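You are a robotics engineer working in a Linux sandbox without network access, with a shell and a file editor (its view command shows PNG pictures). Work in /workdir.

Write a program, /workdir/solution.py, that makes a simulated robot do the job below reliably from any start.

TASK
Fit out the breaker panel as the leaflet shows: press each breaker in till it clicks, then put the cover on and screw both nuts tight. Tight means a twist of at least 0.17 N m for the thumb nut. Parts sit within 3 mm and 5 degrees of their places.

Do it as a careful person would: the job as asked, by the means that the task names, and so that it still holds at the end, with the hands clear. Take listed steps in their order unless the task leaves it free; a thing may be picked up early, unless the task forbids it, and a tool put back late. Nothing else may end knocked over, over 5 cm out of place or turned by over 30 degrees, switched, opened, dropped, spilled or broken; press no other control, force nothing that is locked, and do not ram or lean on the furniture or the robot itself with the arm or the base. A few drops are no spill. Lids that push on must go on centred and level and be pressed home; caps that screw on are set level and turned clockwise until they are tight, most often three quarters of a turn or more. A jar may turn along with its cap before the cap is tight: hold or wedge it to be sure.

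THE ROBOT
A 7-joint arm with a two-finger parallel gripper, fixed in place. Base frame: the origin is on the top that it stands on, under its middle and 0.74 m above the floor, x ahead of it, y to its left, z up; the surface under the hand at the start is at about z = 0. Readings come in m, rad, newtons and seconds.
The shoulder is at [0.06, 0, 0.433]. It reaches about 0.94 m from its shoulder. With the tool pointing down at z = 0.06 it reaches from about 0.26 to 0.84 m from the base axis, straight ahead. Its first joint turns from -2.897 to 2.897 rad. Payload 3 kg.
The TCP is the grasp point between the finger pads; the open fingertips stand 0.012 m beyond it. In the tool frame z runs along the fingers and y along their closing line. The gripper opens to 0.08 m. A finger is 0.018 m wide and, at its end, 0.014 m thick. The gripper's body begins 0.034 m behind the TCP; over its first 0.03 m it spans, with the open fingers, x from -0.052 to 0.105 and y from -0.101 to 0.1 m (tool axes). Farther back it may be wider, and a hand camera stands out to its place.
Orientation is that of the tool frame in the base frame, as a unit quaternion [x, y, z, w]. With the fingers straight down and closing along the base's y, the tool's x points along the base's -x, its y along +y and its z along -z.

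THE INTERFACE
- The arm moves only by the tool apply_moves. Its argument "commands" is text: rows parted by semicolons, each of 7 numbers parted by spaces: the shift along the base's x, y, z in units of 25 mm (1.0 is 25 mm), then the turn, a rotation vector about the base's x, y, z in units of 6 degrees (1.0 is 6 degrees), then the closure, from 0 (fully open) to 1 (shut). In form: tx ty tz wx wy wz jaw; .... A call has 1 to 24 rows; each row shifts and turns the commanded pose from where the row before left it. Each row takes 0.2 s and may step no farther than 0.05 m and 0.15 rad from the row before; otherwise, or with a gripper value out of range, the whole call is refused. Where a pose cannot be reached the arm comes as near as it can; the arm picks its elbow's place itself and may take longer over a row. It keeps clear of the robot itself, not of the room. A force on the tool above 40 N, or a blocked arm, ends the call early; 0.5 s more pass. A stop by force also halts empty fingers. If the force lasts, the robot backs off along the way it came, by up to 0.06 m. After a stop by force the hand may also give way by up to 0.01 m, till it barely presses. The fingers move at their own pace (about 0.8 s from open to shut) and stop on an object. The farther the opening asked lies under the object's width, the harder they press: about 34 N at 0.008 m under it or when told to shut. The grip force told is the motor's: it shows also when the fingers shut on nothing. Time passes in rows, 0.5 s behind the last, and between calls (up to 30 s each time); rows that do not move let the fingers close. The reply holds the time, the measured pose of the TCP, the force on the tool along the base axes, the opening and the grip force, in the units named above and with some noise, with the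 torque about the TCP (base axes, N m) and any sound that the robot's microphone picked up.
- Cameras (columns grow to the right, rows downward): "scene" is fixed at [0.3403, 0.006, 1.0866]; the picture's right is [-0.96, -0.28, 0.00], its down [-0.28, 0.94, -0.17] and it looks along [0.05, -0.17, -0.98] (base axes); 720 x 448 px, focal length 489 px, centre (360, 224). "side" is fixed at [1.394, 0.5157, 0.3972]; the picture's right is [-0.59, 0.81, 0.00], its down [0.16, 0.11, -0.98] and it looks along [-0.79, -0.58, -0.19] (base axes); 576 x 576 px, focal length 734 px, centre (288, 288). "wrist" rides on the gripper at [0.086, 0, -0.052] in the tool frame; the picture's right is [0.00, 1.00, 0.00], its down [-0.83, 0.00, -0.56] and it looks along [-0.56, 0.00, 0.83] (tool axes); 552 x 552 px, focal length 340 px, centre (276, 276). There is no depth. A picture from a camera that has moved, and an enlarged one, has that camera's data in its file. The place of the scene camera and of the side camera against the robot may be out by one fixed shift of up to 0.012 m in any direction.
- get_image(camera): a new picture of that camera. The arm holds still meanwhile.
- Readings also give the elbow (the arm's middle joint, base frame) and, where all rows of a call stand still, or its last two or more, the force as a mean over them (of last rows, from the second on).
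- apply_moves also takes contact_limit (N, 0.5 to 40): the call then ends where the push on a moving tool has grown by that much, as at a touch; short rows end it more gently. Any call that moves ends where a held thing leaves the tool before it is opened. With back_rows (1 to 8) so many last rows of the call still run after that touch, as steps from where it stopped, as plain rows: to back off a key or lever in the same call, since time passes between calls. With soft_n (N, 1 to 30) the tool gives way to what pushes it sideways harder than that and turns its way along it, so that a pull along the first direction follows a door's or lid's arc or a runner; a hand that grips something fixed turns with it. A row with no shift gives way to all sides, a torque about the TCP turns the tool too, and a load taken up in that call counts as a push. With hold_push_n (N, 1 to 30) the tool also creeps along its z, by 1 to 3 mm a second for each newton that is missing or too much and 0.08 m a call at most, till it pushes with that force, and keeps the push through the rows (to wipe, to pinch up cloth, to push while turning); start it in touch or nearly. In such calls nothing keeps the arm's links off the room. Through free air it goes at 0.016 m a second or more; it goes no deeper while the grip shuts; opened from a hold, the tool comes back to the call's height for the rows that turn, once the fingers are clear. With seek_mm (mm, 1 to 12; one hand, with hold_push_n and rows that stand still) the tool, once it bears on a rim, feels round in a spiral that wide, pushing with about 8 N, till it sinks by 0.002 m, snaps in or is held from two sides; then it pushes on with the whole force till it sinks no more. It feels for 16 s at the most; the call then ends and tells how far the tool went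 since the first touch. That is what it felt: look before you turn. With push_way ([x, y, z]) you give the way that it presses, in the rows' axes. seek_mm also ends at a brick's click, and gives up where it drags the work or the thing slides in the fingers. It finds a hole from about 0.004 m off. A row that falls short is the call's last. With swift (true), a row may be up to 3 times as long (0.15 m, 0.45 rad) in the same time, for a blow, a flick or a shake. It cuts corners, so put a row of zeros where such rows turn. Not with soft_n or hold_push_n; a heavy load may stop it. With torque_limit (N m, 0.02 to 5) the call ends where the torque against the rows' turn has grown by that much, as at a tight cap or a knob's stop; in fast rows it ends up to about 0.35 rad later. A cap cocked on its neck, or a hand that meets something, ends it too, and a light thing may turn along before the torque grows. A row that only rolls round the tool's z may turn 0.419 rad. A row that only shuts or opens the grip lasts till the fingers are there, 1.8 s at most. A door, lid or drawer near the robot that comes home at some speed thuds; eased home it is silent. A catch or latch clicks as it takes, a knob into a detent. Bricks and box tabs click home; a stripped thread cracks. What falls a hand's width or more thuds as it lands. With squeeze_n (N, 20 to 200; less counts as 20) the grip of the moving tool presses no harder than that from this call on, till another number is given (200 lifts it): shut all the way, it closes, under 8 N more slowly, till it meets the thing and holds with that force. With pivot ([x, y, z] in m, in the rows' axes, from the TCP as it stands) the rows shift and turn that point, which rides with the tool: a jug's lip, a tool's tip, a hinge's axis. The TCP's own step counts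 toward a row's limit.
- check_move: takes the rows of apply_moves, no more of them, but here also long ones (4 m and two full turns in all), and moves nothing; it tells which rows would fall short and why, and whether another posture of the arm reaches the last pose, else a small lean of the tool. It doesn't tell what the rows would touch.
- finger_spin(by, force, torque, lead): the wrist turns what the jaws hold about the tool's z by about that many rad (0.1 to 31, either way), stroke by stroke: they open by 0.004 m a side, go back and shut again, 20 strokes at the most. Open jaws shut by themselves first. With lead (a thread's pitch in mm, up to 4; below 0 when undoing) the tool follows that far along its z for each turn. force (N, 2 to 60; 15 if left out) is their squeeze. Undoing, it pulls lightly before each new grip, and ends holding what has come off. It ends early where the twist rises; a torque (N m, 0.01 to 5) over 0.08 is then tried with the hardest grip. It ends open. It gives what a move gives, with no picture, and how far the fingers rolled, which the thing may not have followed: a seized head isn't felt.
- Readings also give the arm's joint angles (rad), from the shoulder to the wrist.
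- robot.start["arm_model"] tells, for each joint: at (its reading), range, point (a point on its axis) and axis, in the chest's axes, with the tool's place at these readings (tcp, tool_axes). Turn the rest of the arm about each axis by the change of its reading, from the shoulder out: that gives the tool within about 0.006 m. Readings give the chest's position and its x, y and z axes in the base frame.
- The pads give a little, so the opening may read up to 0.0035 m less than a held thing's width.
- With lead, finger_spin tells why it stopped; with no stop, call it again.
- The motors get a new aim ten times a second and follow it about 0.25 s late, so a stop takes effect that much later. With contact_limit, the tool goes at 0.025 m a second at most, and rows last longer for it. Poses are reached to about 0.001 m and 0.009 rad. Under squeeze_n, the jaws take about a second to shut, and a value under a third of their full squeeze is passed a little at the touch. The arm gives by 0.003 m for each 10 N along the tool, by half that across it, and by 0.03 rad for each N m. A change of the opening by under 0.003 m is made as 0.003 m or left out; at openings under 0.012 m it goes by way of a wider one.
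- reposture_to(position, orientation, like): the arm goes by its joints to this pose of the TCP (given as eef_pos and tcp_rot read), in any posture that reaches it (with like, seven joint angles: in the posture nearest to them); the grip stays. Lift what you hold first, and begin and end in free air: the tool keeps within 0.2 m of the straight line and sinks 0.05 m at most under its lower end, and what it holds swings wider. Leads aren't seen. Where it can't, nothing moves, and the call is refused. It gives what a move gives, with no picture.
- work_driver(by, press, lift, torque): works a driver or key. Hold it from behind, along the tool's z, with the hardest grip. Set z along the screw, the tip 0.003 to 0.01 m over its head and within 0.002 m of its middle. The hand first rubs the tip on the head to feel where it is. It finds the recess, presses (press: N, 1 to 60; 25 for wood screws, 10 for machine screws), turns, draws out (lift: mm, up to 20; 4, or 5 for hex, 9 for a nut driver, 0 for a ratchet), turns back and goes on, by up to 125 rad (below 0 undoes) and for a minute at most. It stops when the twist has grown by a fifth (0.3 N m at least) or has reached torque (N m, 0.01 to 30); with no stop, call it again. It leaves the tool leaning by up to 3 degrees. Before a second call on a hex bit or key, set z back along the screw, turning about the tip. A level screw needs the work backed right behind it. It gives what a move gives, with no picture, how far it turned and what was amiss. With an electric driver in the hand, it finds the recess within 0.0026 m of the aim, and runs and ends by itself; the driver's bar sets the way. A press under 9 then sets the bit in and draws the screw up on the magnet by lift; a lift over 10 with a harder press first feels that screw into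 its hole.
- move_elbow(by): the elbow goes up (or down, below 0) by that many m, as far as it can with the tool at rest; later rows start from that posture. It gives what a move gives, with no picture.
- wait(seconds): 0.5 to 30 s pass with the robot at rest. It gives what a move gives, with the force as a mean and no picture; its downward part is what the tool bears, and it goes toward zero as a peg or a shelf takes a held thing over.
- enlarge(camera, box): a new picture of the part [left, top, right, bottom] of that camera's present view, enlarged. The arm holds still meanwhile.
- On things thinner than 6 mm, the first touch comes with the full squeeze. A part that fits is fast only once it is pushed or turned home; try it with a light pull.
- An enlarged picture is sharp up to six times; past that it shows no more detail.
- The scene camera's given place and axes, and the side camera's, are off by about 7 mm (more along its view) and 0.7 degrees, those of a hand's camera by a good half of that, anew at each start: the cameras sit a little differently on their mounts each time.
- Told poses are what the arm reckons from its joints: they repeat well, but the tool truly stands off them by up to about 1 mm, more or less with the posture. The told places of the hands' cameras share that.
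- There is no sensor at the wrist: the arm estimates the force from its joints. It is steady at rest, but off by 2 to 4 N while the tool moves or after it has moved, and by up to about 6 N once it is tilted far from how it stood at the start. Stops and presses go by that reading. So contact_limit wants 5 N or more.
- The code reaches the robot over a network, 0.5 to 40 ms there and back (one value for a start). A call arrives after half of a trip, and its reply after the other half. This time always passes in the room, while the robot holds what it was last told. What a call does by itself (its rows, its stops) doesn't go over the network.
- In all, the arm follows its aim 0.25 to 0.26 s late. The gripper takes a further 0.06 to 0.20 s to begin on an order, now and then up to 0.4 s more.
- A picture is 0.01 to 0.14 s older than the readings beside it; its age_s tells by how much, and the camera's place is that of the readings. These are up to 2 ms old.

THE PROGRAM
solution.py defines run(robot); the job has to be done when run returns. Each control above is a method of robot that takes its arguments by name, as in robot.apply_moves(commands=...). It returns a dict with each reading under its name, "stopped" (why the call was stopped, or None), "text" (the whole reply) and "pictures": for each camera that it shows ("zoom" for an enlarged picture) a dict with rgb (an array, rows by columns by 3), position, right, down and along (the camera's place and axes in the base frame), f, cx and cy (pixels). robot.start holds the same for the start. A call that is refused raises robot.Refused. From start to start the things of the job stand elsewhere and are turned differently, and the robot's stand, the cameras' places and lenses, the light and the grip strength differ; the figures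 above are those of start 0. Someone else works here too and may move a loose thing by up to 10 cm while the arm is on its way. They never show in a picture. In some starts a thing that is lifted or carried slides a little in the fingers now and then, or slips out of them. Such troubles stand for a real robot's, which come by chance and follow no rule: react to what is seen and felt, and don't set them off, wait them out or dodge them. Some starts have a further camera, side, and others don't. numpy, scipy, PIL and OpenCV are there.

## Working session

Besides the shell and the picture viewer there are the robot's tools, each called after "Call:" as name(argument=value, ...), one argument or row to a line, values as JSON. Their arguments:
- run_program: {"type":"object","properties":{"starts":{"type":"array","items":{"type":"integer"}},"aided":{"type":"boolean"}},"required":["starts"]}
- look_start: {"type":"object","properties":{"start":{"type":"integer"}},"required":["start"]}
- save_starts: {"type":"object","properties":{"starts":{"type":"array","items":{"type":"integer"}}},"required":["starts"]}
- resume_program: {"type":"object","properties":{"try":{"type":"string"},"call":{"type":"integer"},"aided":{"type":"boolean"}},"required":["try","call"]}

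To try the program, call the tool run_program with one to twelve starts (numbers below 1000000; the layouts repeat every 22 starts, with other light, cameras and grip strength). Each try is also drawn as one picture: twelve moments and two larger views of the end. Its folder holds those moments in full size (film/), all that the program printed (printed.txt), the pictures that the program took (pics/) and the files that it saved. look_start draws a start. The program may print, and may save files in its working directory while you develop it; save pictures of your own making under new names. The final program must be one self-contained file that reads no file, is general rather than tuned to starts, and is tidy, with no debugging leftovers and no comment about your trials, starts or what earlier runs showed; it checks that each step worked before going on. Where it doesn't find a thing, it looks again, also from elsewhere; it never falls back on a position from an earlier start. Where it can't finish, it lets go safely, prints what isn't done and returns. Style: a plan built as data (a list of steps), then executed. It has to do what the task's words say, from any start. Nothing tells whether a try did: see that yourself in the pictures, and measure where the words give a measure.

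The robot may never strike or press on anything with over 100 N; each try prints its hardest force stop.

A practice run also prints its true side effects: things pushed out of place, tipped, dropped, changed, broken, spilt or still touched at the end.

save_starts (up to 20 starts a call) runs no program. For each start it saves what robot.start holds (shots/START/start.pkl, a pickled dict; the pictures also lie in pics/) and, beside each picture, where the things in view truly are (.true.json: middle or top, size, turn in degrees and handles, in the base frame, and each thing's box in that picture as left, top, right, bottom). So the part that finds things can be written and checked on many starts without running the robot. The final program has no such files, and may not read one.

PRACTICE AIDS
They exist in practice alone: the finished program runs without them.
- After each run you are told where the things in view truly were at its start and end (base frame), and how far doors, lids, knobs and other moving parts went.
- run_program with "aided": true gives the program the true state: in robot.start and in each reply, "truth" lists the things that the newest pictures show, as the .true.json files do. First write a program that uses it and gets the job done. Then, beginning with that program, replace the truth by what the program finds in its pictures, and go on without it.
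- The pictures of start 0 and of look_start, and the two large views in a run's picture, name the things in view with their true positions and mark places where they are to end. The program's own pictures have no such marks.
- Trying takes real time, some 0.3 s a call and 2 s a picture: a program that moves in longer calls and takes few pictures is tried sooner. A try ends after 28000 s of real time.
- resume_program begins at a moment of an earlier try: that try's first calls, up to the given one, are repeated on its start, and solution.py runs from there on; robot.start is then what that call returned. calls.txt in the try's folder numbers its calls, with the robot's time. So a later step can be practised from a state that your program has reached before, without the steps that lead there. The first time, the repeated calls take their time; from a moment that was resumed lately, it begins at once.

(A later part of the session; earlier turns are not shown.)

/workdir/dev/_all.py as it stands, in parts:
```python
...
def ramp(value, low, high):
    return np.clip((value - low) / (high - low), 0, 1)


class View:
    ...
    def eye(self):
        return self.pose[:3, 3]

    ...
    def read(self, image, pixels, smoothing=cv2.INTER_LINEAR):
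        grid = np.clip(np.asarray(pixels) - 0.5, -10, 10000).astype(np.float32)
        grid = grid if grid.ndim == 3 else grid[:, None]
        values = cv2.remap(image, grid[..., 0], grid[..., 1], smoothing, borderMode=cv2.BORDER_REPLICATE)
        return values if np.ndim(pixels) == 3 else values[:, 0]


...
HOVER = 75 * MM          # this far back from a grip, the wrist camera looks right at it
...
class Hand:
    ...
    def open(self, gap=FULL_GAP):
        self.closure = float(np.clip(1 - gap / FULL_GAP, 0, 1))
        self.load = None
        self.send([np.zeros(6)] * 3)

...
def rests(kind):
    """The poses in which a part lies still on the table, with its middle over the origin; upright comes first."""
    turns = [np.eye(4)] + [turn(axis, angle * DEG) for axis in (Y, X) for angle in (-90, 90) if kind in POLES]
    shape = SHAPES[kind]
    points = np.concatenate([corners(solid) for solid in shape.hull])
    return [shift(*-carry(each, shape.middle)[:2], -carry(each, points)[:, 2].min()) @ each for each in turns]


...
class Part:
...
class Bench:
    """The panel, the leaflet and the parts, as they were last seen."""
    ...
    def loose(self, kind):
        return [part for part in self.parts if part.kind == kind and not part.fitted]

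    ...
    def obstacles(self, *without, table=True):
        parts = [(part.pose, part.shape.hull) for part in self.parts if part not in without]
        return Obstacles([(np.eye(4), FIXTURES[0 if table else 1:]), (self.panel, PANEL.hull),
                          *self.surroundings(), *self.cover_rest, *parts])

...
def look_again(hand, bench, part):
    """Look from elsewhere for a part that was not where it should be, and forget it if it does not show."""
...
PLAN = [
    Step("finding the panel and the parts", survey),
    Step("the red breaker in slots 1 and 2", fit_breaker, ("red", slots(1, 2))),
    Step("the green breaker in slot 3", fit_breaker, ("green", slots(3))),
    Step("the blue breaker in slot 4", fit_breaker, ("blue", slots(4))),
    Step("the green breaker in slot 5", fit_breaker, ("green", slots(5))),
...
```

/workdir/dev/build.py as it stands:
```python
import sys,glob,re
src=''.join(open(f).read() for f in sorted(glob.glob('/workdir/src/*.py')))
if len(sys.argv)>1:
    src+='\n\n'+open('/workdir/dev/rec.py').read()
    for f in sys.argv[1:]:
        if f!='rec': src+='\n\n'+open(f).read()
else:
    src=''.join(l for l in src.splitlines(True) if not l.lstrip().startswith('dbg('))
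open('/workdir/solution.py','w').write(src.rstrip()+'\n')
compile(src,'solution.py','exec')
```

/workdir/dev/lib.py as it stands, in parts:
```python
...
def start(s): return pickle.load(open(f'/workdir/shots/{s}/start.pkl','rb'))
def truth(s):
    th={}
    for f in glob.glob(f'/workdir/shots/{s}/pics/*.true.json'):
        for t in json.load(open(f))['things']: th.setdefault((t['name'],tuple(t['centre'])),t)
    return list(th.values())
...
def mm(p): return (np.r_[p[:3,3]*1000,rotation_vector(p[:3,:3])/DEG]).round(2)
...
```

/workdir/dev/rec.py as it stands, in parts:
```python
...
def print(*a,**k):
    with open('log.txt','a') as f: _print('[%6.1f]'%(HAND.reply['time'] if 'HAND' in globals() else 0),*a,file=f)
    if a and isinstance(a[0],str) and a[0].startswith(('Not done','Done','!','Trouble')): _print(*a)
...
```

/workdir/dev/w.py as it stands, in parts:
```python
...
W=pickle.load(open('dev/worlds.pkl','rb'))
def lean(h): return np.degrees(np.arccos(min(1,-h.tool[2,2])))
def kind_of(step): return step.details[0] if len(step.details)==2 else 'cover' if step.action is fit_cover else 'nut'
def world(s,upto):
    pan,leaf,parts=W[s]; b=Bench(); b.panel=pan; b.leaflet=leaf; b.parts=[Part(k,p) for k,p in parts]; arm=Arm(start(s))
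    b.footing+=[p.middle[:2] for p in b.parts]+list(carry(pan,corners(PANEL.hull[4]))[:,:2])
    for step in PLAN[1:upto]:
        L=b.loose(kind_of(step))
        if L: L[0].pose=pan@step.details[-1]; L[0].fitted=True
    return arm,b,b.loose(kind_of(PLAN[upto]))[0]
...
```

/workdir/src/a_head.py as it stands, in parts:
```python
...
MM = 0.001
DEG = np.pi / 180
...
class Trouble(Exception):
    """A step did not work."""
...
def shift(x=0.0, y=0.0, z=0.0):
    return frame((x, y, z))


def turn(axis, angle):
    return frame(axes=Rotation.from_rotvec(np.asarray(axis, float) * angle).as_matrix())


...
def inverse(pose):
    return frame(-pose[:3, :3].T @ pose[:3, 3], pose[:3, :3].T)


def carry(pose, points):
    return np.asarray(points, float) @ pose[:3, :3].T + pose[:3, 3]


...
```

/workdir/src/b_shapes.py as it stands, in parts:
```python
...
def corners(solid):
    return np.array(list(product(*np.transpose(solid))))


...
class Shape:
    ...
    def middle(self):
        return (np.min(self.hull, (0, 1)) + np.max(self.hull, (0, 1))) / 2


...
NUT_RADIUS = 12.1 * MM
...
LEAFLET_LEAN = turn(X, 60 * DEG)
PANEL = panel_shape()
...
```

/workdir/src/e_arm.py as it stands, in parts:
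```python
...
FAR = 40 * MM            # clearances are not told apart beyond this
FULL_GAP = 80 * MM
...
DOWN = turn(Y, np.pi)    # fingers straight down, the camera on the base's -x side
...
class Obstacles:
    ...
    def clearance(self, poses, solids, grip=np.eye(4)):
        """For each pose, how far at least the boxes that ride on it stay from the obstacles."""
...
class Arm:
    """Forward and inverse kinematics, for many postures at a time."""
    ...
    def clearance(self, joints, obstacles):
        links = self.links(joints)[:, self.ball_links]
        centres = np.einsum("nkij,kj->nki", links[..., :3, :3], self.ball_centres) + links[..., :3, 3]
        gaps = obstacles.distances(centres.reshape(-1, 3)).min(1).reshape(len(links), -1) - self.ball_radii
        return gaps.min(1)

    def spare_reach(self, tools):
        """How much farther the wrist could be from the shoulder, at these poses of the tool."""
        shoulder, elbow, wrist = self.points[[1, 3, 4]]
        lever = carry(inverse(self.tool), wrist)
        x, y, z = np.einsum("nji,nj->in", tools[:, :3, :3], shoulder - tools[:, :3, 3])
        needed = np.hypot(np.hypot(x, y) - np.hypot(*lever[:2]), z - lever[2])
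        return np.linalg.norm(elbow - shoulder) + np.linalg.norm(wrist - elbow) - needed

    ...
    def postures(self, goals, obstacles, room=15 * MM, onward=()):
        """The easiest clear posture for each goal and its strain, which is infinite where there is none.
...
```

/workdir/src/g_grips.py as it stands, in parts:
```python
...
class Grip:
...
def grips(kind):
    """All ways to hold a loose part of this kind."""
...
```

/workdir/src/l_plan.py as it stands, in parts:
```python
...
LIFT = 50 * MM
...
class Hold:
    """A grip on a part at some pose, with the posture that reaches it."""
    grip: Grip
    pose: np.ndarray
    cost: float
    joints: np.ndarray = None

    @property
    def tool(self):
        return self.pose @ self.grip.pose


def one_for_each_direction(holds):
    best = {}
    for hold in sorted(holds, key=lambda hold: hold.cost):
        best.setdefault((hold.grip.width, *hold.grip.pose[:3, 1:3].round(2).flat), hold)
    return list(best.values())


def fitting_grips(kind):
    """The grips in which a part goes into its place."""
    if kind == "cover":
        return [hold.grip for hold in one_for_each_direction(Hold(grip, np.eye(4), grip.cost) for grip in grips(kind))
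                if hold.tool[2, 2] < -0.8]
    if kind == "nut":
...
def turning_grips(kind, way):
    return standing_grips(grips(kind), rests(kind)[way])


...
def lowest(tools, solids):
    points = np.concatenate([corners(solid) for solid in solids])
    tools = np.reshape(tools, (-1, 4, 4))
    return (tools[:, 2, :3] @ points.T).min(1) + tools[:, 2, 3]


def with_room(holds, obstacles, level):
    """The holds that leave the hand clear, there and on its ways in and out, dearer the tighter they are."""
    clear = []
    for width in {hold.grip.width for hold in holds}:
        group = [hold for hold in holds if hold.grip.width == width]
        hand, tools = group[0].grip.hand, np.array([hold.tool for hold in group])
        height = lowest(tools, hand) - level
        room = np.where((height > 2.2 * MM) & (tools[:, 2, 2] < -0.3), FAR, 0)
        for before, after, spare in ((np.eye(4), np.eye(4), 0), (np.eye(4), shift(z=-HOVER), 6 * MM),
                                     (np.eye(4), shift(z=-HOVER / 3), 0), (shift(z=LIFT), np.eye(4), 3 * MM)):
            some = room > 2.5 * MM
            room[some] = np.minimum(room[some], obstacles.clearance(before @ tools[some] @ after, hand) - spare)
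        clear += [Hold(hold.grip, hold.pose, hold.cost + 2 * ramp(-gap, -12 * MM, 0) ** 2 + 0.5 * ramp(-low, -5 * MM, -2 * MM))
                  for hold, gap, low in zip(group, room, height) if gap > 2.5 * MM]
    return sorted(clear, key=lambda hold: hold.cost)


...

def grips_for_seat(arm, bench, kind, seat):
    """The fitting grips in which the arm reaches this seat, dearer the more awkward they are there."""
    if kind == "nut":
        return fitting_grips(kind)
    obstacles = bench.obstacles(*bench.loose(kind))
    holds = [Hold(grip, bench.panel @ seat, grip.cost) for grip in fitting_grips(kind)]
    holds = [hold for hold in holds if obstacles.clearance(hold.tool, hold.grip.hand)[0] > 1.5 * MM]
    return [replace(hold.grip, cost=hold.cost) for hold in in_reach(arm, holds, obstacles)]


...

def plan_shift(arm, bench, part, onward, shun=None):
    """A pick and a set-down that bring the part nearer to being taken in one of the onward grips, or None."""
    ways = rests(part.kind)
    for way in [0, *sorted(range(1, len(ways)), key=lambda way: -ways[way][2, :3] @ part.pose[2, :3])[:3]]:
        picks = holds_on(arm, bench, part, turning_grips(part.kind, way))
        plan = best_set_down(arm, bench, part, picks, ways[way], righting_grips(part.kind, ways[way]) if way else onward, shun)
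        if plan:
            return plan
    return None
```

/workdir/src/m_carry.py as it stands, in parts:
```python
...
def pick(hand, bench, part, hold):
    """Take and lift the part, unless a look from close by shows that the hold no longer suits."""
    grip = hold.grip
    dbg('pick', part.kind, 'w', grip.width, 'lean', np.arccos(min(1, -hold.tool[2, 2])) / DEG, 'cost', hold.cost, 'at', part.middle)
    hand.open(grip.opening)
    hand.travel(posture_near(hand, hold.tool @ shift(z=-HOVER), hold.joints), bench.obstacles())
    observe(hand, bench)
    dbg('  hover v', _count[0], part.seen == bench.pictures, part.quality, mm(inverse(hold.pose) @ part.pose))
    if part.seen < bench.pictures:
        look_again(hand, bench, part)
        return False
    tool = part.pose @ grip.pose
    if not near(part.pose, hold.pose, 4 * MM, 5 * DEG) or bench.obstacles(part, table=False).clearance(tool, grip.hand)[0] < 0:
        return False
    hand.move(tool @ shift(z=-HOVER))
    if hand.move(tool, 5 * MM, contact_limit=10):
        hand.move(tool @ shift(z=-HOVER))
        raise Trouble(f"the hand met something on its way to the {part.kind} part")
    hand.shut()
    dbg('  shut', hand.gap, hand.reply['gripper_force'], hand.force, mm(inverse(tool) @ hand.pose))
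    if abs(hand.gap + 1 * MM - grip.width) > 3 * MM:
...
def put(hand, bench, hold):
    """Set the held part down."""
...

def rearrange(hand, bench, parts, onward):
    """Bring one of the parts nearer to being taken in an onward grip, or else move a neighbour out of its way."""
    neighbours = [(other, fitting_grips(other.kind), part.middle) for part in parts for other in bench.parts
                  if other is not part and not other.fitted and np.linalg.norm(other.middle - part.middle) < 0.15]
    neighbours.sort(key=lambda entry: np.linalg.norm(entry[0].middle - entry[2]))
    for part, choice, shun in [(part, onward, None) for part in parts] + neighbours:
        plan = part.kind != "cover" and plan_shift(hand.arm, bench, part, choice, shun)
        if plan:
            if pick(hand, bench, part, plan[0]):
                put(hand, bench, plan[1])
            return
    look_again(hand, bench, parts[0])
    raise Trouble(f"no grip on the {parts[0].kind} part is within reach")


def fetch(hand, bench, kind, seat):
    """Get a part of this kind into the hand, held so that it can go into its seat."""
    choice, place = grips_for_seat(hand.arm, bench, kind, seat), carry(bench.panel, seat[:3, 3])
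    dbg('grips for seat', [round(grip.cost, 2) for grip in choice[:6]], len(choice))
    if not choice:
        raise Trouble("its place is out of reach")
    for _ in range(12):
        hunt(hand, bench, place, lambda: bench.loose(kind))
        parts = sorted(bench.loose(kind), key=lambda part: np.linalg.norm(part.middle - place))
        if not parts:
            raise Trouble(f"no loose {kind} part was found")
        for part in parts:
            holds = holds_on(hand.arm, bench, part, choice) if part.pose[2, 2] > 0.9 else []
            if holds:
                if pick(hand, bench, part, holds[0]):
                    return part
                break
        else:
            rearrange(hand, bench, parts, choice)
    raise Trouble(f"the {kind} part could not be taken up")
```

```bash
cd /workdir; (python3 dev/t_plan.py 0 1 3 4 5 > /tmp/p1.txt 2>&1 &) ; python3 dev/t_plan.py 8 9 11 13 14 15 > /tmp/p2.txt 2>&1; sleep 15; cat /tmp/p1.txt /tmp/p2.txt | sed -E 's/\[[0-9.]+, [0-9.]+\] //' | grep -E "start|STUCK|\] \[|c[4-9]\.|Error|line" | cut -c1-170
```

```text
start 0 leaflet [-35.87 173.59  -1.6 ]
   red    (-0.08,-0.20) r0.39 upx: [w44 l30 c1.5 -> upz l60 c4.8 dq3.2] FIT c0.0 w44 l0 5.2s
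   blue   (0.03,-0.20) r0.28 upx: [w65 l14 c1.0 -> upx l15 c3.9 dq0.4] [w44 l29 c1.4 -> upz l60 c3.4 dq3.0] FIT c0.1 w44 l0 7.9s
   green  (-0.34,-0.11) r0.65 upx: [w44 l20 c2.0 -> upz l70 c4.5 dq3.5] FIT c0.2 w44 l0 4.0s
   blue   (-0.33,0.18) r0.78 upx: STUCK 0.4s
start 1 leaflet [  1.42 177.48   0.23]
   red    (-0.31,-0.01) r0.85 upx: [w76 l29 c5.1 -> upx l30 c11.3 dq1.2] [w44 l19 c1.4 -> upz l70 c5.7 dq2.0] FIT c0.0 w44 l0 3.5s
   green  (-0.09,0.11) r0.70 upx: [w76 l14 c2.1 -> upx l15 c8.1 dq0.5] [w44 l19 c1.6 -> upz l70 c5.7 dq2.0] FIT c0.0 w44 l0 3.4s
   yellow (-0.20,-0.01) r0.75 upx: [w65 l0 c1.0 -> upx l0 c2.9 dq1.0] [w44 l19 c1.3 -> upz l70 c2.5 dq3.4] FIT c0.0 w44 l0 6.7s
   blue   (-0.28,-0.21) r0.79 upx: [w76 l14 c1.7 -> upx l15 c3.6 dq1.3] [w44 l29 c1.4 -> upz l60 c2.5 dq2.7] FIT c0.0 w44 l0 7.0s
   nut    (-0.14,-0.03) r0.68 upz: STUCK 0.4s
start 3 leaflet [-13.36 165.64  -0.87]
   red    (-0.32,0.04) r0.65 upx: [w44 l20 c1.3 -> upz l70 c4.7 dq2.5] FIT c0.0 w44 l0 0.8s
   green  (-0.14,-0.16) r0.40 upx: [w44 l30 c1.5 -> upz l60 c4.0 dq3.6] FIT c0.0 w44 l0 3.4s
   blue   (-0.19,-0.01) r0.51 upx: [w76 l45 c2.0 -> upz l44 c5.3 dq2.5] FIT c0.0 w44 l0 3.1s
   yellow (0.06,-0.20) r0.20 upx: [w65 l44 c1.0 -> upx l45 c3.4 dq0.4] [w44 l29 c1.3 -> upz l60 c3.3 dq3.0] FIT c0.5 w44 l0 7.4s
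start 4 leaflet [ 81.94 120.98 -11.12]
   red    (-0.24,-0.01) r0.72 upx: [w44 l20 c1.3 -> upz l70 c4.4 dq2.0] FIT c0.1 w44 l0 4.2s
   green  (-0.21,0.11) r0.74 upx: [w76 l30 c3.4 -> upz l60 c6.8 dq1.4] FIT c0.1 w44 l0 2.8s
   green  (-0.28,-0.18) r0.74 upx: [w65 l14 c1.0 -> upx l14 c3.5 dq0.9] [w44 l29 c1.4 -> upz l60 c2.9 dq2.4] FIT c0.0 w44 l0 8.0s
   blue   (-0.31,0.14) r0.84 upx: [w76 l29 c2.9 -> upx l30 c5.3 dq1.9] [w44 l29 c1.4 -> upz l60 c2.3 dq2.3] FIT c0.0 w44 l0 7.7s
start 5 leaflet [-49.37 158.05  -5.05]
   blue   (-0.33,0.10) r0.82 upx: [w65 l29 c1.6 -> upx l29 c3.9 dq3.1] [w44 l29 c1.5 -> upz l60 c2.3 dq3.5] FIT c0.0 w44 l0 7.3s
start 8 leaflet [-76.23 178.28   1.25]
   green  (-0.15,0.10) r0.66 upx: [w65 l14 c1.0 -> upx l15 c3.4 dq1.1] [w44 l29 c1.4 -> upz l60 c2.5 dq3.1] FIT c0.0 w44 l0 6.5s
   blue   (-0.32,0.10) r0.81 upx: [w52 l14 c2.6 -> upx l15 c5.7 dq2.1] [w44 l29 c1.4 -> upz l60 c2.5 dq3.0] FIT c0.0 w44 l0 6.3s
   green  (-0.32,-0.17) r0.73 upx: [w76 l30 c2.9 -> upz l60 c5.0 dq1.9] FIT c0.0 w44 l0 2.1s
   blue   (-0.19,-0.06) r0.62 upx: [w65 l15 c1.0 -> upx l15 c2.9 dq0.2] [w44 l29 c1.5 -> upz l60 c2.3 dq1.7] FIT c0.0 w44 l0 7.6s
start 9 leaflet [ 82.27 160.53   2.96]
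   red    (-0.22,0.15) r0.77 upx: [w65 l14 c1.0 -> upx l15 c6.4 dq1.0] [w44 l30 c1.9 -> upz l60 c6.3 dq2.4] FIT c0.0 w44 l0 5.1s
   blue   (-0.19,-0.05) r0.67 upx: [w44 l20 c1.7 -> upz l70 c5.3 dq1.9] FIT c0.0 w44 l0 2.2s
   green  (-0.31,-0.15) r0.76 upx: [w65 l15 c1.2 -> upx l15 c5.0 dq1.4] [w44 l29 c1.5 -> upz l60 c3.7 dq1.6] FIT c0.0 w44 l0 5.9s
   blue   (0.03,-0.14) r0.43 upx: [w65 l0 c1.2 -> upx l0 c4.4 dq0.9] [w44 l29 c1.4 -> upz l60 c3.5 dq3.0] FIT c0.0 w44 l0 5.6s
start 11 leaflet [  4.98 165.5   -2.38]
   red    (-0.19,-0.15) r0.45 upx: [w65 l15 c0.8 -> upx l15 c5.5 dq1.2] [w44 l29 c1.4 -> upz l60 c4.5 dq3.6] FIT c0.0 w44 l0 4.8s
   green  (-0.26,0.08) r0.60 upx: [w65 l14 c1.1 -> upx l15 c5.8 dq0.6] [w44 l29 c1.5 -> upz l60 c4.7 dq3.6] FIT c0.1 w44 l0 4.1s
   blue   (-0.23,-0.03) r0.52 upx: [w65 l15 c1.0 -> upx l15 c4.0 dq0.3] [w44 l29 c1.4 -> upz l60 c3.6 dq2.1] FIT c0.2 w44 l0 7.2s
   yellow (-0.06,-0.18) r0.31 upx: [w65 l14 c1.4 -> upx l15 c3.0 dq0.7] [w44 l29 c1.3 -> upz l60 c2.8 dq2.2] FIT c0.7 w44 l0 8.2s
start 13 leaflet [-18.71 172.76   0.2 ]
   red    (-0.23,-0.01) r0.55 upx: [w76 l45 c3.3 -> upz l45 c7.0 dq3.1] FIT c0.0 w44 l0 2.1s
   green  (-0.26,-0.16) r0.52 upx: [w76 l45 c2.0 -> upz l44 c4.6 dq2.9] FIT c0.0 w44 l0 1.7s
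   blue   (-0.15,0.12) r0.57 upx: STUCK 0.3s
   blue   (-0.05,0.12) r0.50 upx: [w76 l15 c1.7 -> upx l15 c3.9 dq0.5] [w44 l29 c1.6 -> upz l60 c2.7 dq1.2] FIT c0.3 w44 l0 6.9s
start 14 leaflet [ 40.08 176.15   1.14]
   green  (-0.33,0.00) r0.68 upx: [w44 l20 c2.4 -> upz l70 c4.3 dq2.0] FIT c0.0 w44 l0 2.7s
   yellow (0.08,-0.18) r0.24 upx: [w65 l0 c1.2 -> upx l0 c2.8 dq3.8] [w44 l29 c1.3 -> upz l60 c2.2 dq2.4] FIT c0.1 w44 l0 7.5s
   blue   (-0.28,0.14) r0.71 upx: [w65 l0 c0.9 -> upx l0 c2.9 dq0.7] [w44 l29 c1.4 -> upz l60 c2.7 dq2.8] FIT c0.2 w44 l0 7.1s
start 15 leaflet [-20.86 172.03  -0.2 ]
   red    (-0.33,0.01) r0.69 upx: [w44 l30 c1.3 -> upz l60 c6.0 dq1.6] FIT c0.0 w44 l0 1.6s
   green  (-0.21,-0.04) r0.56 upx: [w52 l0 c1.5 -> upx l0 c5.2 dq0.4] [w44 l29 c1.8 -> upz l60 c4.2 dq2.4] FIT c0.0 w44 l0 5.5s
   blue   (-0.01,0.12) r0.52 upx: [w76 l15 c1.9 -> upx l14 c5.4 dq0.5] [w44 l29 c1.4 -> upz l60 c3.8 dq1.9] FIT c0.0 w44 l0 4.7s
   green  (-0.22,0.10) r0.65 upx: [w65 l15 c1.0 -> upx l15 c3.6 dq0.5] [w44 l29 c1.4 -> upz l60 c2.8 dq1.9] FIT c0.0 w44 l0 5.9s
```

```bash
cd /workdir; cat > dev/t.py <<'EOF'
exec(open('/workdir/dev/w.py').read())
arm,b,part=world(1,8); print(mm(inverse(b.panel)@part.pose)); print([ (t['name'],carry(inverse(b.panel),t['centre'])*1000) for t in truth(1) if 'nut' in t['name']])
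o=b.obstacles(part,table=False); R=[]
for yaw in range(0,360,5):
  for ln in range(-50,51,5):
    for rise in (14.5,16.5,19):
        g=Grip(shift(z=rise*MM)@turn(Z,yaw*DEG)@turn(Y,ln*DEG)@DOWN,2*NUT_RADIUS,0,7*MM); R.append((yaw,ln,rise,part.pose@g.pose))
T=np.array([r[3] for r in R]); c=o.clearance(T,g.hand); h=o.clearance(T@shift(z=-HOVER),g.hand); l=o.clearance(shift(z=LIFT)@T,g.hand); low=lowest(T,g.hand)-b.level
for k in np.argsort(-np.minimum(c,low))[:10]: print(R[k][:3],(np.array([c[k],h[k],l[k],low[k]])*1000).round(1))
arm,b,part=world(0,6); print(mm(inverse(b.panel)@part.pose),mm(inverse(b.panel)@b.leaflet))
G=[g for g in grips('blue') if part.pose[2, :3] @ g.pose[:3, 2] < -0.55]; T=np.array([part.pose@g.pose for g in G]); sp=arm.spare_reach(T)
o=b.obstacles(part,table=False); R=[]
for g,t,s in zip(G,T,sp):
    g=replace(g,play=7*MM)
    if s>0: R.append((round(g.width*1000),round(np.degrees(np.arccos(-t[2,2]))),*(np.array([s,o.clearance(t,g.hand)[0],o.clearance(t@shift(z=-HOVER),g.hand)[0],lowest(t,g.hand)[0]-b.level])*1000).round(1)))
R=np.array(R); print(len(R)); print(R[np.argsort(-np.minimum(np.minimum(R[:,2],R[:,3]),R[:,5]))[:12]])
EOF
python3 dev/t.py
```

```text
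[-137.86  -34.41   -0.05   -0.04    0.13  135.1 ]
[('thumb nut', array([-135.703,  -35.326,    6.325])), ('thumb nut', array([-167.374, -125.181,    6.502])), ('bonnet nut', array([ 416.662, -104.415,    5.35 ]))]
(50, 15, 19) [ 2.9 22.5  4.   5.6]
(50, 20, 19) [ 2.9 28.2  3.4  5.4]
(230, -20, 19) [ 2.9 28.2  3.4  5.4]
(230, -25, 19) [ 2.8 33.8  2.8  5.2]
(50, 25, 19) [ 2.8 33.8  2.8  5.2]
(50, 30, 19) [ 2.5 39.3  2.   5.2]
(230, -30, 19) [ 2.5 39.3  2.   5.2]
(235, -20, 19) [ 2.2 25.5  1.1  5.4]
(55, 20, 19) [ 2.2 25.5  1.1  5.4]
(45, 15, 19) [ 2.2 25.2  6.5  5.6]
[-306.74  204.56   11.05   96.83   46.21  -96.67] [-35.87 173.59   4.42  60.03  -1.01  -1.35]
154
[[76.   0.   0.8 15.8 29.5 11.6]
 [76.   0.   0.8 20.2 34.9 11.6]
 [76.   0.   0.8 23.8 40.  11.6]
 [76.   0.   0.7 27.5 40.  11.6]
 [76.   0.   0.6 31.1 40.  11.6]
 [76.   0.   0.5 34.7 40.  11.6]
 [76.   0.   0.5  2.9  8.  11.6]
 [76.   0.   0.3 38.4 40.  11.6]
 [76.   0.   0.3  6.6 13.4 11.6]
 [76.   0.   0.6 -0.7  2.5 11.6]
 [76.   0.   0.7 -4.3 -2.9 11.6]
 [52.  15.   2.1 -6.7 -2.6  2.3]]
```

```bash
cd /workdir; python3 - <<'EOF'
def sub(f,a,b):
    s=open('src/'+f).read(); assert s.count(a)==1,(f,a,s.count(a)); open('src/'+f,'w').write(s.replace(a,b))
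sub('l_plan.py','''    joints: np.ndarray = None

    @property
    def tool(self):
        return self.pose @ self.grip.pose
''','''    joints: np.ndarray = None
    roll: float = 0.0      # of the closing line against the part, which comes into line as the fingers shut

    @property
    def tool(self):
        return self.pose @ self.grip.pose @ turn(X, self.roll) if self.roll else self.pose @ self.grip.pose


@dataclass
class Manner:
    """How freely the fingers go round a part."""
    play: float
    margin: float
    rolls: tuple = (0.0,)


EASY = Manner(14 * MM, 2.5 * MM)
MANNERS = [EASY, Manner(7 * MM, 0.8 * MM), Manner(14 * MM, 1.5 * MM, (-9 * DEG, 9 * DEG))]
''')
sub('l_plan.py','best.setdefault((hold.grip.width, *hold.grip.pose[:3, 1:3].round(2).flat), hold)','best.setdefault((hold.grip.width, hold.roll, *hold.grip.pose[:3, 1:3].round(2).flat), hold)')
s=open('src/l_plan.py').read()
a=s.index('def with_room'); b=s.index('def grips_for_seat')
s=s[:a]+'''def with_room(holds, obstacles, level, margin=EASY.margin):
    """The holds that leave the hand clear, there and on its ways in and out, dearer the tighter they are."""
    clear = []
    for opening in {(hold.grip.width, hold.grip.play) for hold in holds}:
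        group = [hold for hold in holds if (hold.grip.width, hold.grip.play) == opening]
        hand, tools = group[0].grip.hand, np.array([hold.tool for hold in group])
        height = lowest(tools, hand) - level
        room = np.where((height > 2.2 * MM) & (tools[:, 2, 2] < -0.3), FAR, 0)
        for before, after, spare in ((np.eye(4), np.eye(4), 0), (np.eye(4), shift(z=-HOVER), 2 * margin),
                                     (np.eye(4), shift(z=-HOVER / 3), 0), (shift(z=LIFT), np.eye(4), margin)):
            some = room > margin
            room[some] = np.minimum(room[some], obstacles.clearance(before @ tools[some] @ after, hand) - spare)
        clear += [replace(hold, cost=hold.cost + 2 * ramp(-gap, -12 * MM, 0) ** 2 + 0.5 * ramp(-low, -5 * MM, -2 * MM))
                  for hold, gap, low in zip(group, room, height) if gap > margin]
    return sorted(clear, key=lambda hold: hold.cost)


def in_reach(arm, holds, obstacles):
    """The holds that the arm reaches, with their postures, dearer the more awkward those are."""
    if not holds:
        return []
    tools = np.array([hold.tool for hold in holds])
    joints, strain = arm.postures(tools, obstacles, onward=(tools @ shift(z=-HOVER), shift(z=LIFT) @ tools))
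    return sorted((replace(hold, cost=hold.cost + extra, joints=posture)
                   for hold, posture, extra in zip(holds, joints, strain) if np.isfinite(extra)), key=lambda hold: hold.cost)


def holds_on(arm, bench, part, choice, manner):
    """How the part can be taken where it lies: the best hold for each direction of the hand."""
    holds = [Hold(replace(grip, play=manner.play), part.pose, grip.cost, roll=roll) for grip in choice for roll in manner.rolls
             if part.pose[2, :3] @ grip.pose[:3, 2] < -0.55 and not (roll and grip.width + manner.play > FULL_GAP)]
    spare = arm.spare_reach(np.reshape([hold.tool for hold in holds], (-1, 4, 4)))
    holds = [replace(hold, cost=hold.cost + 2 * ramp(-reach, -20 * MM, 0)) for hold, reach in zip(holds, spare) if reach > 2.5 * MM]
    holds = with_room(holds, bench.obstacles(part, table=False), bench.level, manner.margin)
    return in_reach(arm, one_for_each_direction(holds), bench.obstacles(part))


'''+s[b:]
s=s.replace('''def plan_shift(arm, bench, part, onward, shun=None):''','''def plan_shift(arm, bench, part, onward, manner, shun=None):''')
s=s.replace('turning_grips(part.kind, way))\n','turning_grips(part.kind, way), manner)\n')
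s=s.rstrip()+'''


def next_move(arm, bench, parts, choice):
    """The part to take next and its hold; with a set-down, if it has to be shifted or is a neighbour in the way."""
    for manner in MANNERS:
        for part in parts:
            holds = holds_on(arm, bench, part, choice, manner) if part.pose[2, 2] > 0.9 else []
            if holds:
                return part, holds[0], None
        for part in parts:
            plan = part.kind != "cover" and plan_shift(arm, bench, part, choice, manner)
            if plan:
                return part, *plan
    pairs = [(np.linalg.norm(other.middle - part.middle), other, part.middle) for part in parts for other in bench.parts
             if other not in parts and not other.fitted and other.kind != "cover"]
    for manner, (distance, other, place) in product(MANNERS, sorted(pairs, key=lambda pair: pair[0])):
        plan = distance < 0.15 and plan_shift(arm, bench, other, fitting_grips(other.kind), manner, place)
        if plan:
            return other, *plan
    return None


'''
open('src/l_plan.py','w').write(s)
s=open('src/m_carry.py').read()
a=s.index('def rearrange'); b=s.index('def fetch')
s=s[:a]+s[b:]
a=s.index('        for part in parts:\n            holds = holds_on'); b=s.index('    raise Trouble(f"the {kind} part could not be taken up")')
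s=s[:a]+'''        move = next_move(hand.arm, bench, parts, choice)
        if move is None:
            look_again(hand, bench, parts[0])
            raise Trouble(f"no grip on the {kind} part is within reach")
        part, hold, set_down = move
        if pick(hand, bench, part, hold):
            if set_down is None:
                return part
            put(hand, bench, set_down)
'''+s[b:]
s=s.replace('''    tool = part.pose @ grip.pose
    if not near''','''    tool = replace(hold, pose=part.pose).tool
    if not near''')
s=s.replace("'cost', hold.cost, 'at'","'cost', hold.cost, 'play', grip.play, 'roll', hold.roll, 'at'")
open('src/m_carry.py','w').write(s)
EOF
cat > dev/t_plan.py <<'EOF'
exec(open('/workdir/dev/w.py').read())
for s in map(int,sys.argv[1:]):
    pan,leaf,parts=W[s]; b=Bench(); b.panel=pan; b.leaflet=leaf; b.parts=[Part(k,p) for k,p in parts]; arm=Arm(start(s))
    b.footing+=[p.middle[:2] for p in b.parts]+list(carry(pan,corners(PANEL.hull[4]))[:,:2])
    print('start',s,'leaflet',mm(inverse(pan)@leaf@inverse(LEAFLET_LEAN))[[0,1,5]])
    for step in PLAN[1:]:
        kind=kind_of(step); seat=step.details[-1]
        L=b.loose(kind)
        if not L: continue
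        t0=time.time(); choice=grips_for_seat(arm,b,kind,seat); txt='%-6s'%kind; part=L[0]
        for _ in range(5):
            mv=next_move(arm,b,sorted(L,key=lambda p:np.linalg.norm(p.middle-carry(pan,seat[:3,3]))),choice)
            if not mv: txt+=' STUCK'; break
            part,a,c=mv; d='%s(%.2f,%.2f) w%d l%d c%.1f%s%s'%(part.kind[0],*carry(inverse(pan),part.middle)[:2],a.grip.width*1000,lean(a),a.cost,' TIGHT' if a.grip.play<.01 else '',' ROLL' if a.roll else '')
            if c is None: txt+=' FIT '+d; break
            part.pose=c.pose
            txt+=' [%s -> up%s l%d c%.1f dq%.1f]'%(d,'xyz'[np.abs(part.pose[2,:3]).argmax()],lean(c),c.cost,np.abs(a.joints-c.joints).max())
        part.pose=pan@seat; part.fitted=True
        print('  ',txt,'%.1fs'%(time.time()-t0))
EOF
(python3 dev/t_plan.py 0 1 3 4 5 > /tmp/p1.txt 2>&1 &) ; python3 dev/t_plan.py 8 9 11 13 14 15 > /tmp/p2.txt 2>&1; sleep 15; cat /tmp/p1.txt /tmp/p2.txt | grep -E "start|STUCK|TIGHT|ROLL|\] \[.*\] \[|Error|line" | cut -c1-220
```

```text
start 0 leaflet [-35.87 173.59  -1.6 ]
   blue   STUCK 0.6s
start 1 leaflet [  1.42 177.48   0.23]
   nut    [n(-0.14,-0.03) w24 l19 c2.5 TIGHT -> upz l20 c3.0 dq0.7] FIT n(-0.06,-0.23) w24 l0 c0.3 9.0s
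start 3 leaflet [-13.36 165.64  -0.87]
start 4 leaflet [ 81.94 120.98 -11.12]
start 5 leaflet [-49.37 158.05  -5.05]
start 8 leaflet [-76.23 178.28   1.25]
start 9 leaflet [ 82.27 160.53   2.96]
start 11 leaflet [  4.98 165.5   -2.38]
start 13 leaflet [-18.71 172.76   0.2 ]
   blue   [b(-0.15,0.12) w65 l8 c3.0 ROLL -> upx l0 c4.8 dq0.7] [b(-0.28,-0.06) w44 l29 c1.4 -> upz l60 c2.5 dq2.0] FIT b(-0.28,-0.06) w44 l0 c0.3 3.7s
start 14 leaflet [ 40.08 176.15   1.14]
start 15 leaflet [-20.86 172.03  -0.2 ]
   green  [g(-0.21,-0.04) w52 l0 c1.5 -> upx l0 c5.2 dq0.4] [g(-0.22,0.10) w65 l15 c1.0 -> upx l15 c5.2 dq0.2] [g(-0.23,0.06) w44 l29 c1.5 -> upz l60 c4.9 dq2.2] FIT g(-0.23,0.06) w44 l0 c0.0 4.1s
```

```bash
cd /workdir; cat > dev/t.py <<'EOF'
exec(open('/workdir/dev/w.py').read())
arm,b,part=world(0,6); print(mm(inverse(b.panel)@part.pose),mm(inverse(b.panel)@b.leaflet))
G=[g for g in grips('blue') if part.pose[2, :3] @ g.pose[:3, 2] < -0.55]
o=b.obstacles(part,table=False); R=[];TT=[]
for g in G:
  for roll in (-9,9):
    t=part.pose@g.pose@turn(X,roll*DEG); s=arm.spare_reach(t[None])[0]
    if s>0: R.append((round(g.width*1000),roll,round(np.degrees(np.arccos(-t[2,2]))),*(np.array([s,o.clearance(t,g.hand)[0],o.clearance(t@shift(z=-HOVER),g.hand)[0],lowest(t,g.hand)[0]-b.level])*1000).round(1))); TT.append(t)
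R=np.array(R); print(len(R)); K=np.argsort(-np.minimum(np.minimum(R[:,3],R[:,4]),R[:,6])+100*(R[:,0]>70))[:14]; print(R[K])
T=np.array(TT)[K]; o=b.obstacles(part)
print(arm.postures(T,o,-1)[1],arm.postures(T,o)[1],arm.postures(T,o,onward=[T@shift(z=-HOVER)])[1],arm.postures(T,o,onward=[shift(z=LIFT)@T])[1],sep='\n')
EOF
python3 dev/t.py
```

```text
[-306.74  204.56   11.05   96.83   46.21  -96.67] [-35.87 173.59   4.42  60.03  -1.01  -1.35]
697
[[44.  -9.   9.  23.  40.  40.   0.4]
 [44.   9.   9.  23.   9.  27.7  0.4]
 [44.  -9.   9.  22.8 40.  40.   0.4]
 [44.   9.   9.  22.8 10.9 29.9  0.4]
 [44.  -9.  31.   6.  40.  40.  -0.3]
 [44.   9.  31.   6.  40.  40.  -0.3]
 [65.  -9.  17.  17.  -1.2 20.6 -1.7]
 [65.   9.  17.  17.   0.2 20.6 -1.7]
 [44.  -9.   9.  22.  40.  40.  -2.1]
 [65.   9.  17.  25.9 -2.1 23.3  2.3]
 [44.   9.   9.  22.  10.6 28.9 -2.1]
 [65.   9.  17.  22.1 -2.3 22.8  2.3]
 [65.   9.  17.  20.8 -2.6 21.1 -1.7]
 [44.   9.  31.   5.2 40.  40.  -2.8]]
[0.06  0.06  0.061 0.061 2.064 1.023 0.204 0.202 0.074 0.055 0.073 0.087 0.117 1.158]
[0.06  0.06  0.061 0.061 2.064 1.023 0.204 0.202 0.074 0.055 0.073 0.087 0.117 1.158]
[0.06  0.06  0.061 0.061 2.07  1.028 0.369 0.368 0.074 0.095 0.073 0.171 0.226 1.2  ]
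[0.06  0.06  0.061 0.061 2.064 1.023 0.204 0.202 0.074 0.055 0.073 0.087 0.117 1.158]
```

```bash
cd /workdir; python3 - <<'EOF'
def sub(f,a,b):
    s=open('src/'+f).read(); assert s.count(a)==1,(f,a,s.count(a)); open('src/'+f,'w').write(s.replace(a,b))
sub('l_plan.py','(-9 * DEG, 9 * DEG))]','(-10 * DEG, -5 * DEG, 5 * DEG, 10 * DEG))]')
sub('l_plan.py','''        for part in parts:
            plan = part.kind != "cover" and plan_shift(arm, bench, part, choice, manner)
            if plan:
                return part, *plan
''','''        for upright, part in product((True, False), parts):
            plan = part.kind != "cover" and plan_shift(arm, bench, part, choice, manner, upright)
            if plan:
                return part, *plan
''')
sub('l_plan.py','''    for manner, (distance, other, place) in product(MANNERS, sorted(pairs, key=lambda pair: pair[0])):
        plan = distance < 0.15 and plan_shift(arm, bench, other, fitting_grips(other.kind), manner, place)
''','''    for manner, (distance, other, place), upright in product(MANNERS, sorted(pairs, key=lambda pair: pair[0]), (True, False)):
        plan = distance < 0.15 and plan_shift(arm, bench, other, fitting_grips(other.kind), manner, upright, place)
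''')
sub('l_plan.py','''def plan_shift(arm, bench, part, onward, manner, shun=None):
    """A pick and a set-down that bring the part nearer to being taken in one of the onward grips, or None."""
    ways = rests(part.kind)
    for way in [0, *sorted(range(1, len(ways)), key=lambda way: -ways[way][2, :3] @ part.pose[2, :3])[:3]]:
''','''def plan_shift(arm, bench, part, onward, manner, upright, shun=None):
    """A pick and a set-down, either upright for one of the onward grips or lying where it can be stood up; or None."""
    ways = rests(part.kind)
    for way in [0] if upright else sorted(range(1, len(ways)), key=lambda way: -ways[way][2, :3] @ part.pose[2, :3])[:3]:
''')
sub('l_plan.py',"part.pose, grip.cost, roll=roll) for grip in choice for roll in manner.rolls\n             if","part.pose, grip.cost + 10 * abs(roll), roll=roll)\n             for grip in choice for roll in manner.rolls\n             if")
EOF
python3 dev/t_plan.py 0 13 15 | grep -E "start|STUCK|TIGHT|ROLL|\] \[.*\] \[|Error|line" | cut -c1-220; python3 dev/build.py rec
```

```text
start 0 leaflet [-35.87 173.59  -1.6 ]
   blue   [b(-0.33,0.18) w44 l4 c3.6 ROLL -> upx l0 c6.0 dq1.7] [b(-0.11,-0.22) w44 l29 c1.5 -> upz l60 c2.7 dq3.4] FIT b(-0.11,-0.22) w44 l0 c0.2 6.2s
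start 13 leaflet [-18.71 172.76   0.2 ]
   blue   [b(-0.15,0.12) w65 l4 c3.2 ROLL -> upx l0 c5.0 dq0.4] [b(-0.28,-0.06) w44 l29 c1.4 -> upz l60 c2.5 dq2.0] FIT b(-0.28,-0.06) w44 l0 c0.3 6.3s
start 15 leaflet [-20.86 172.03  -0.2 ]
```

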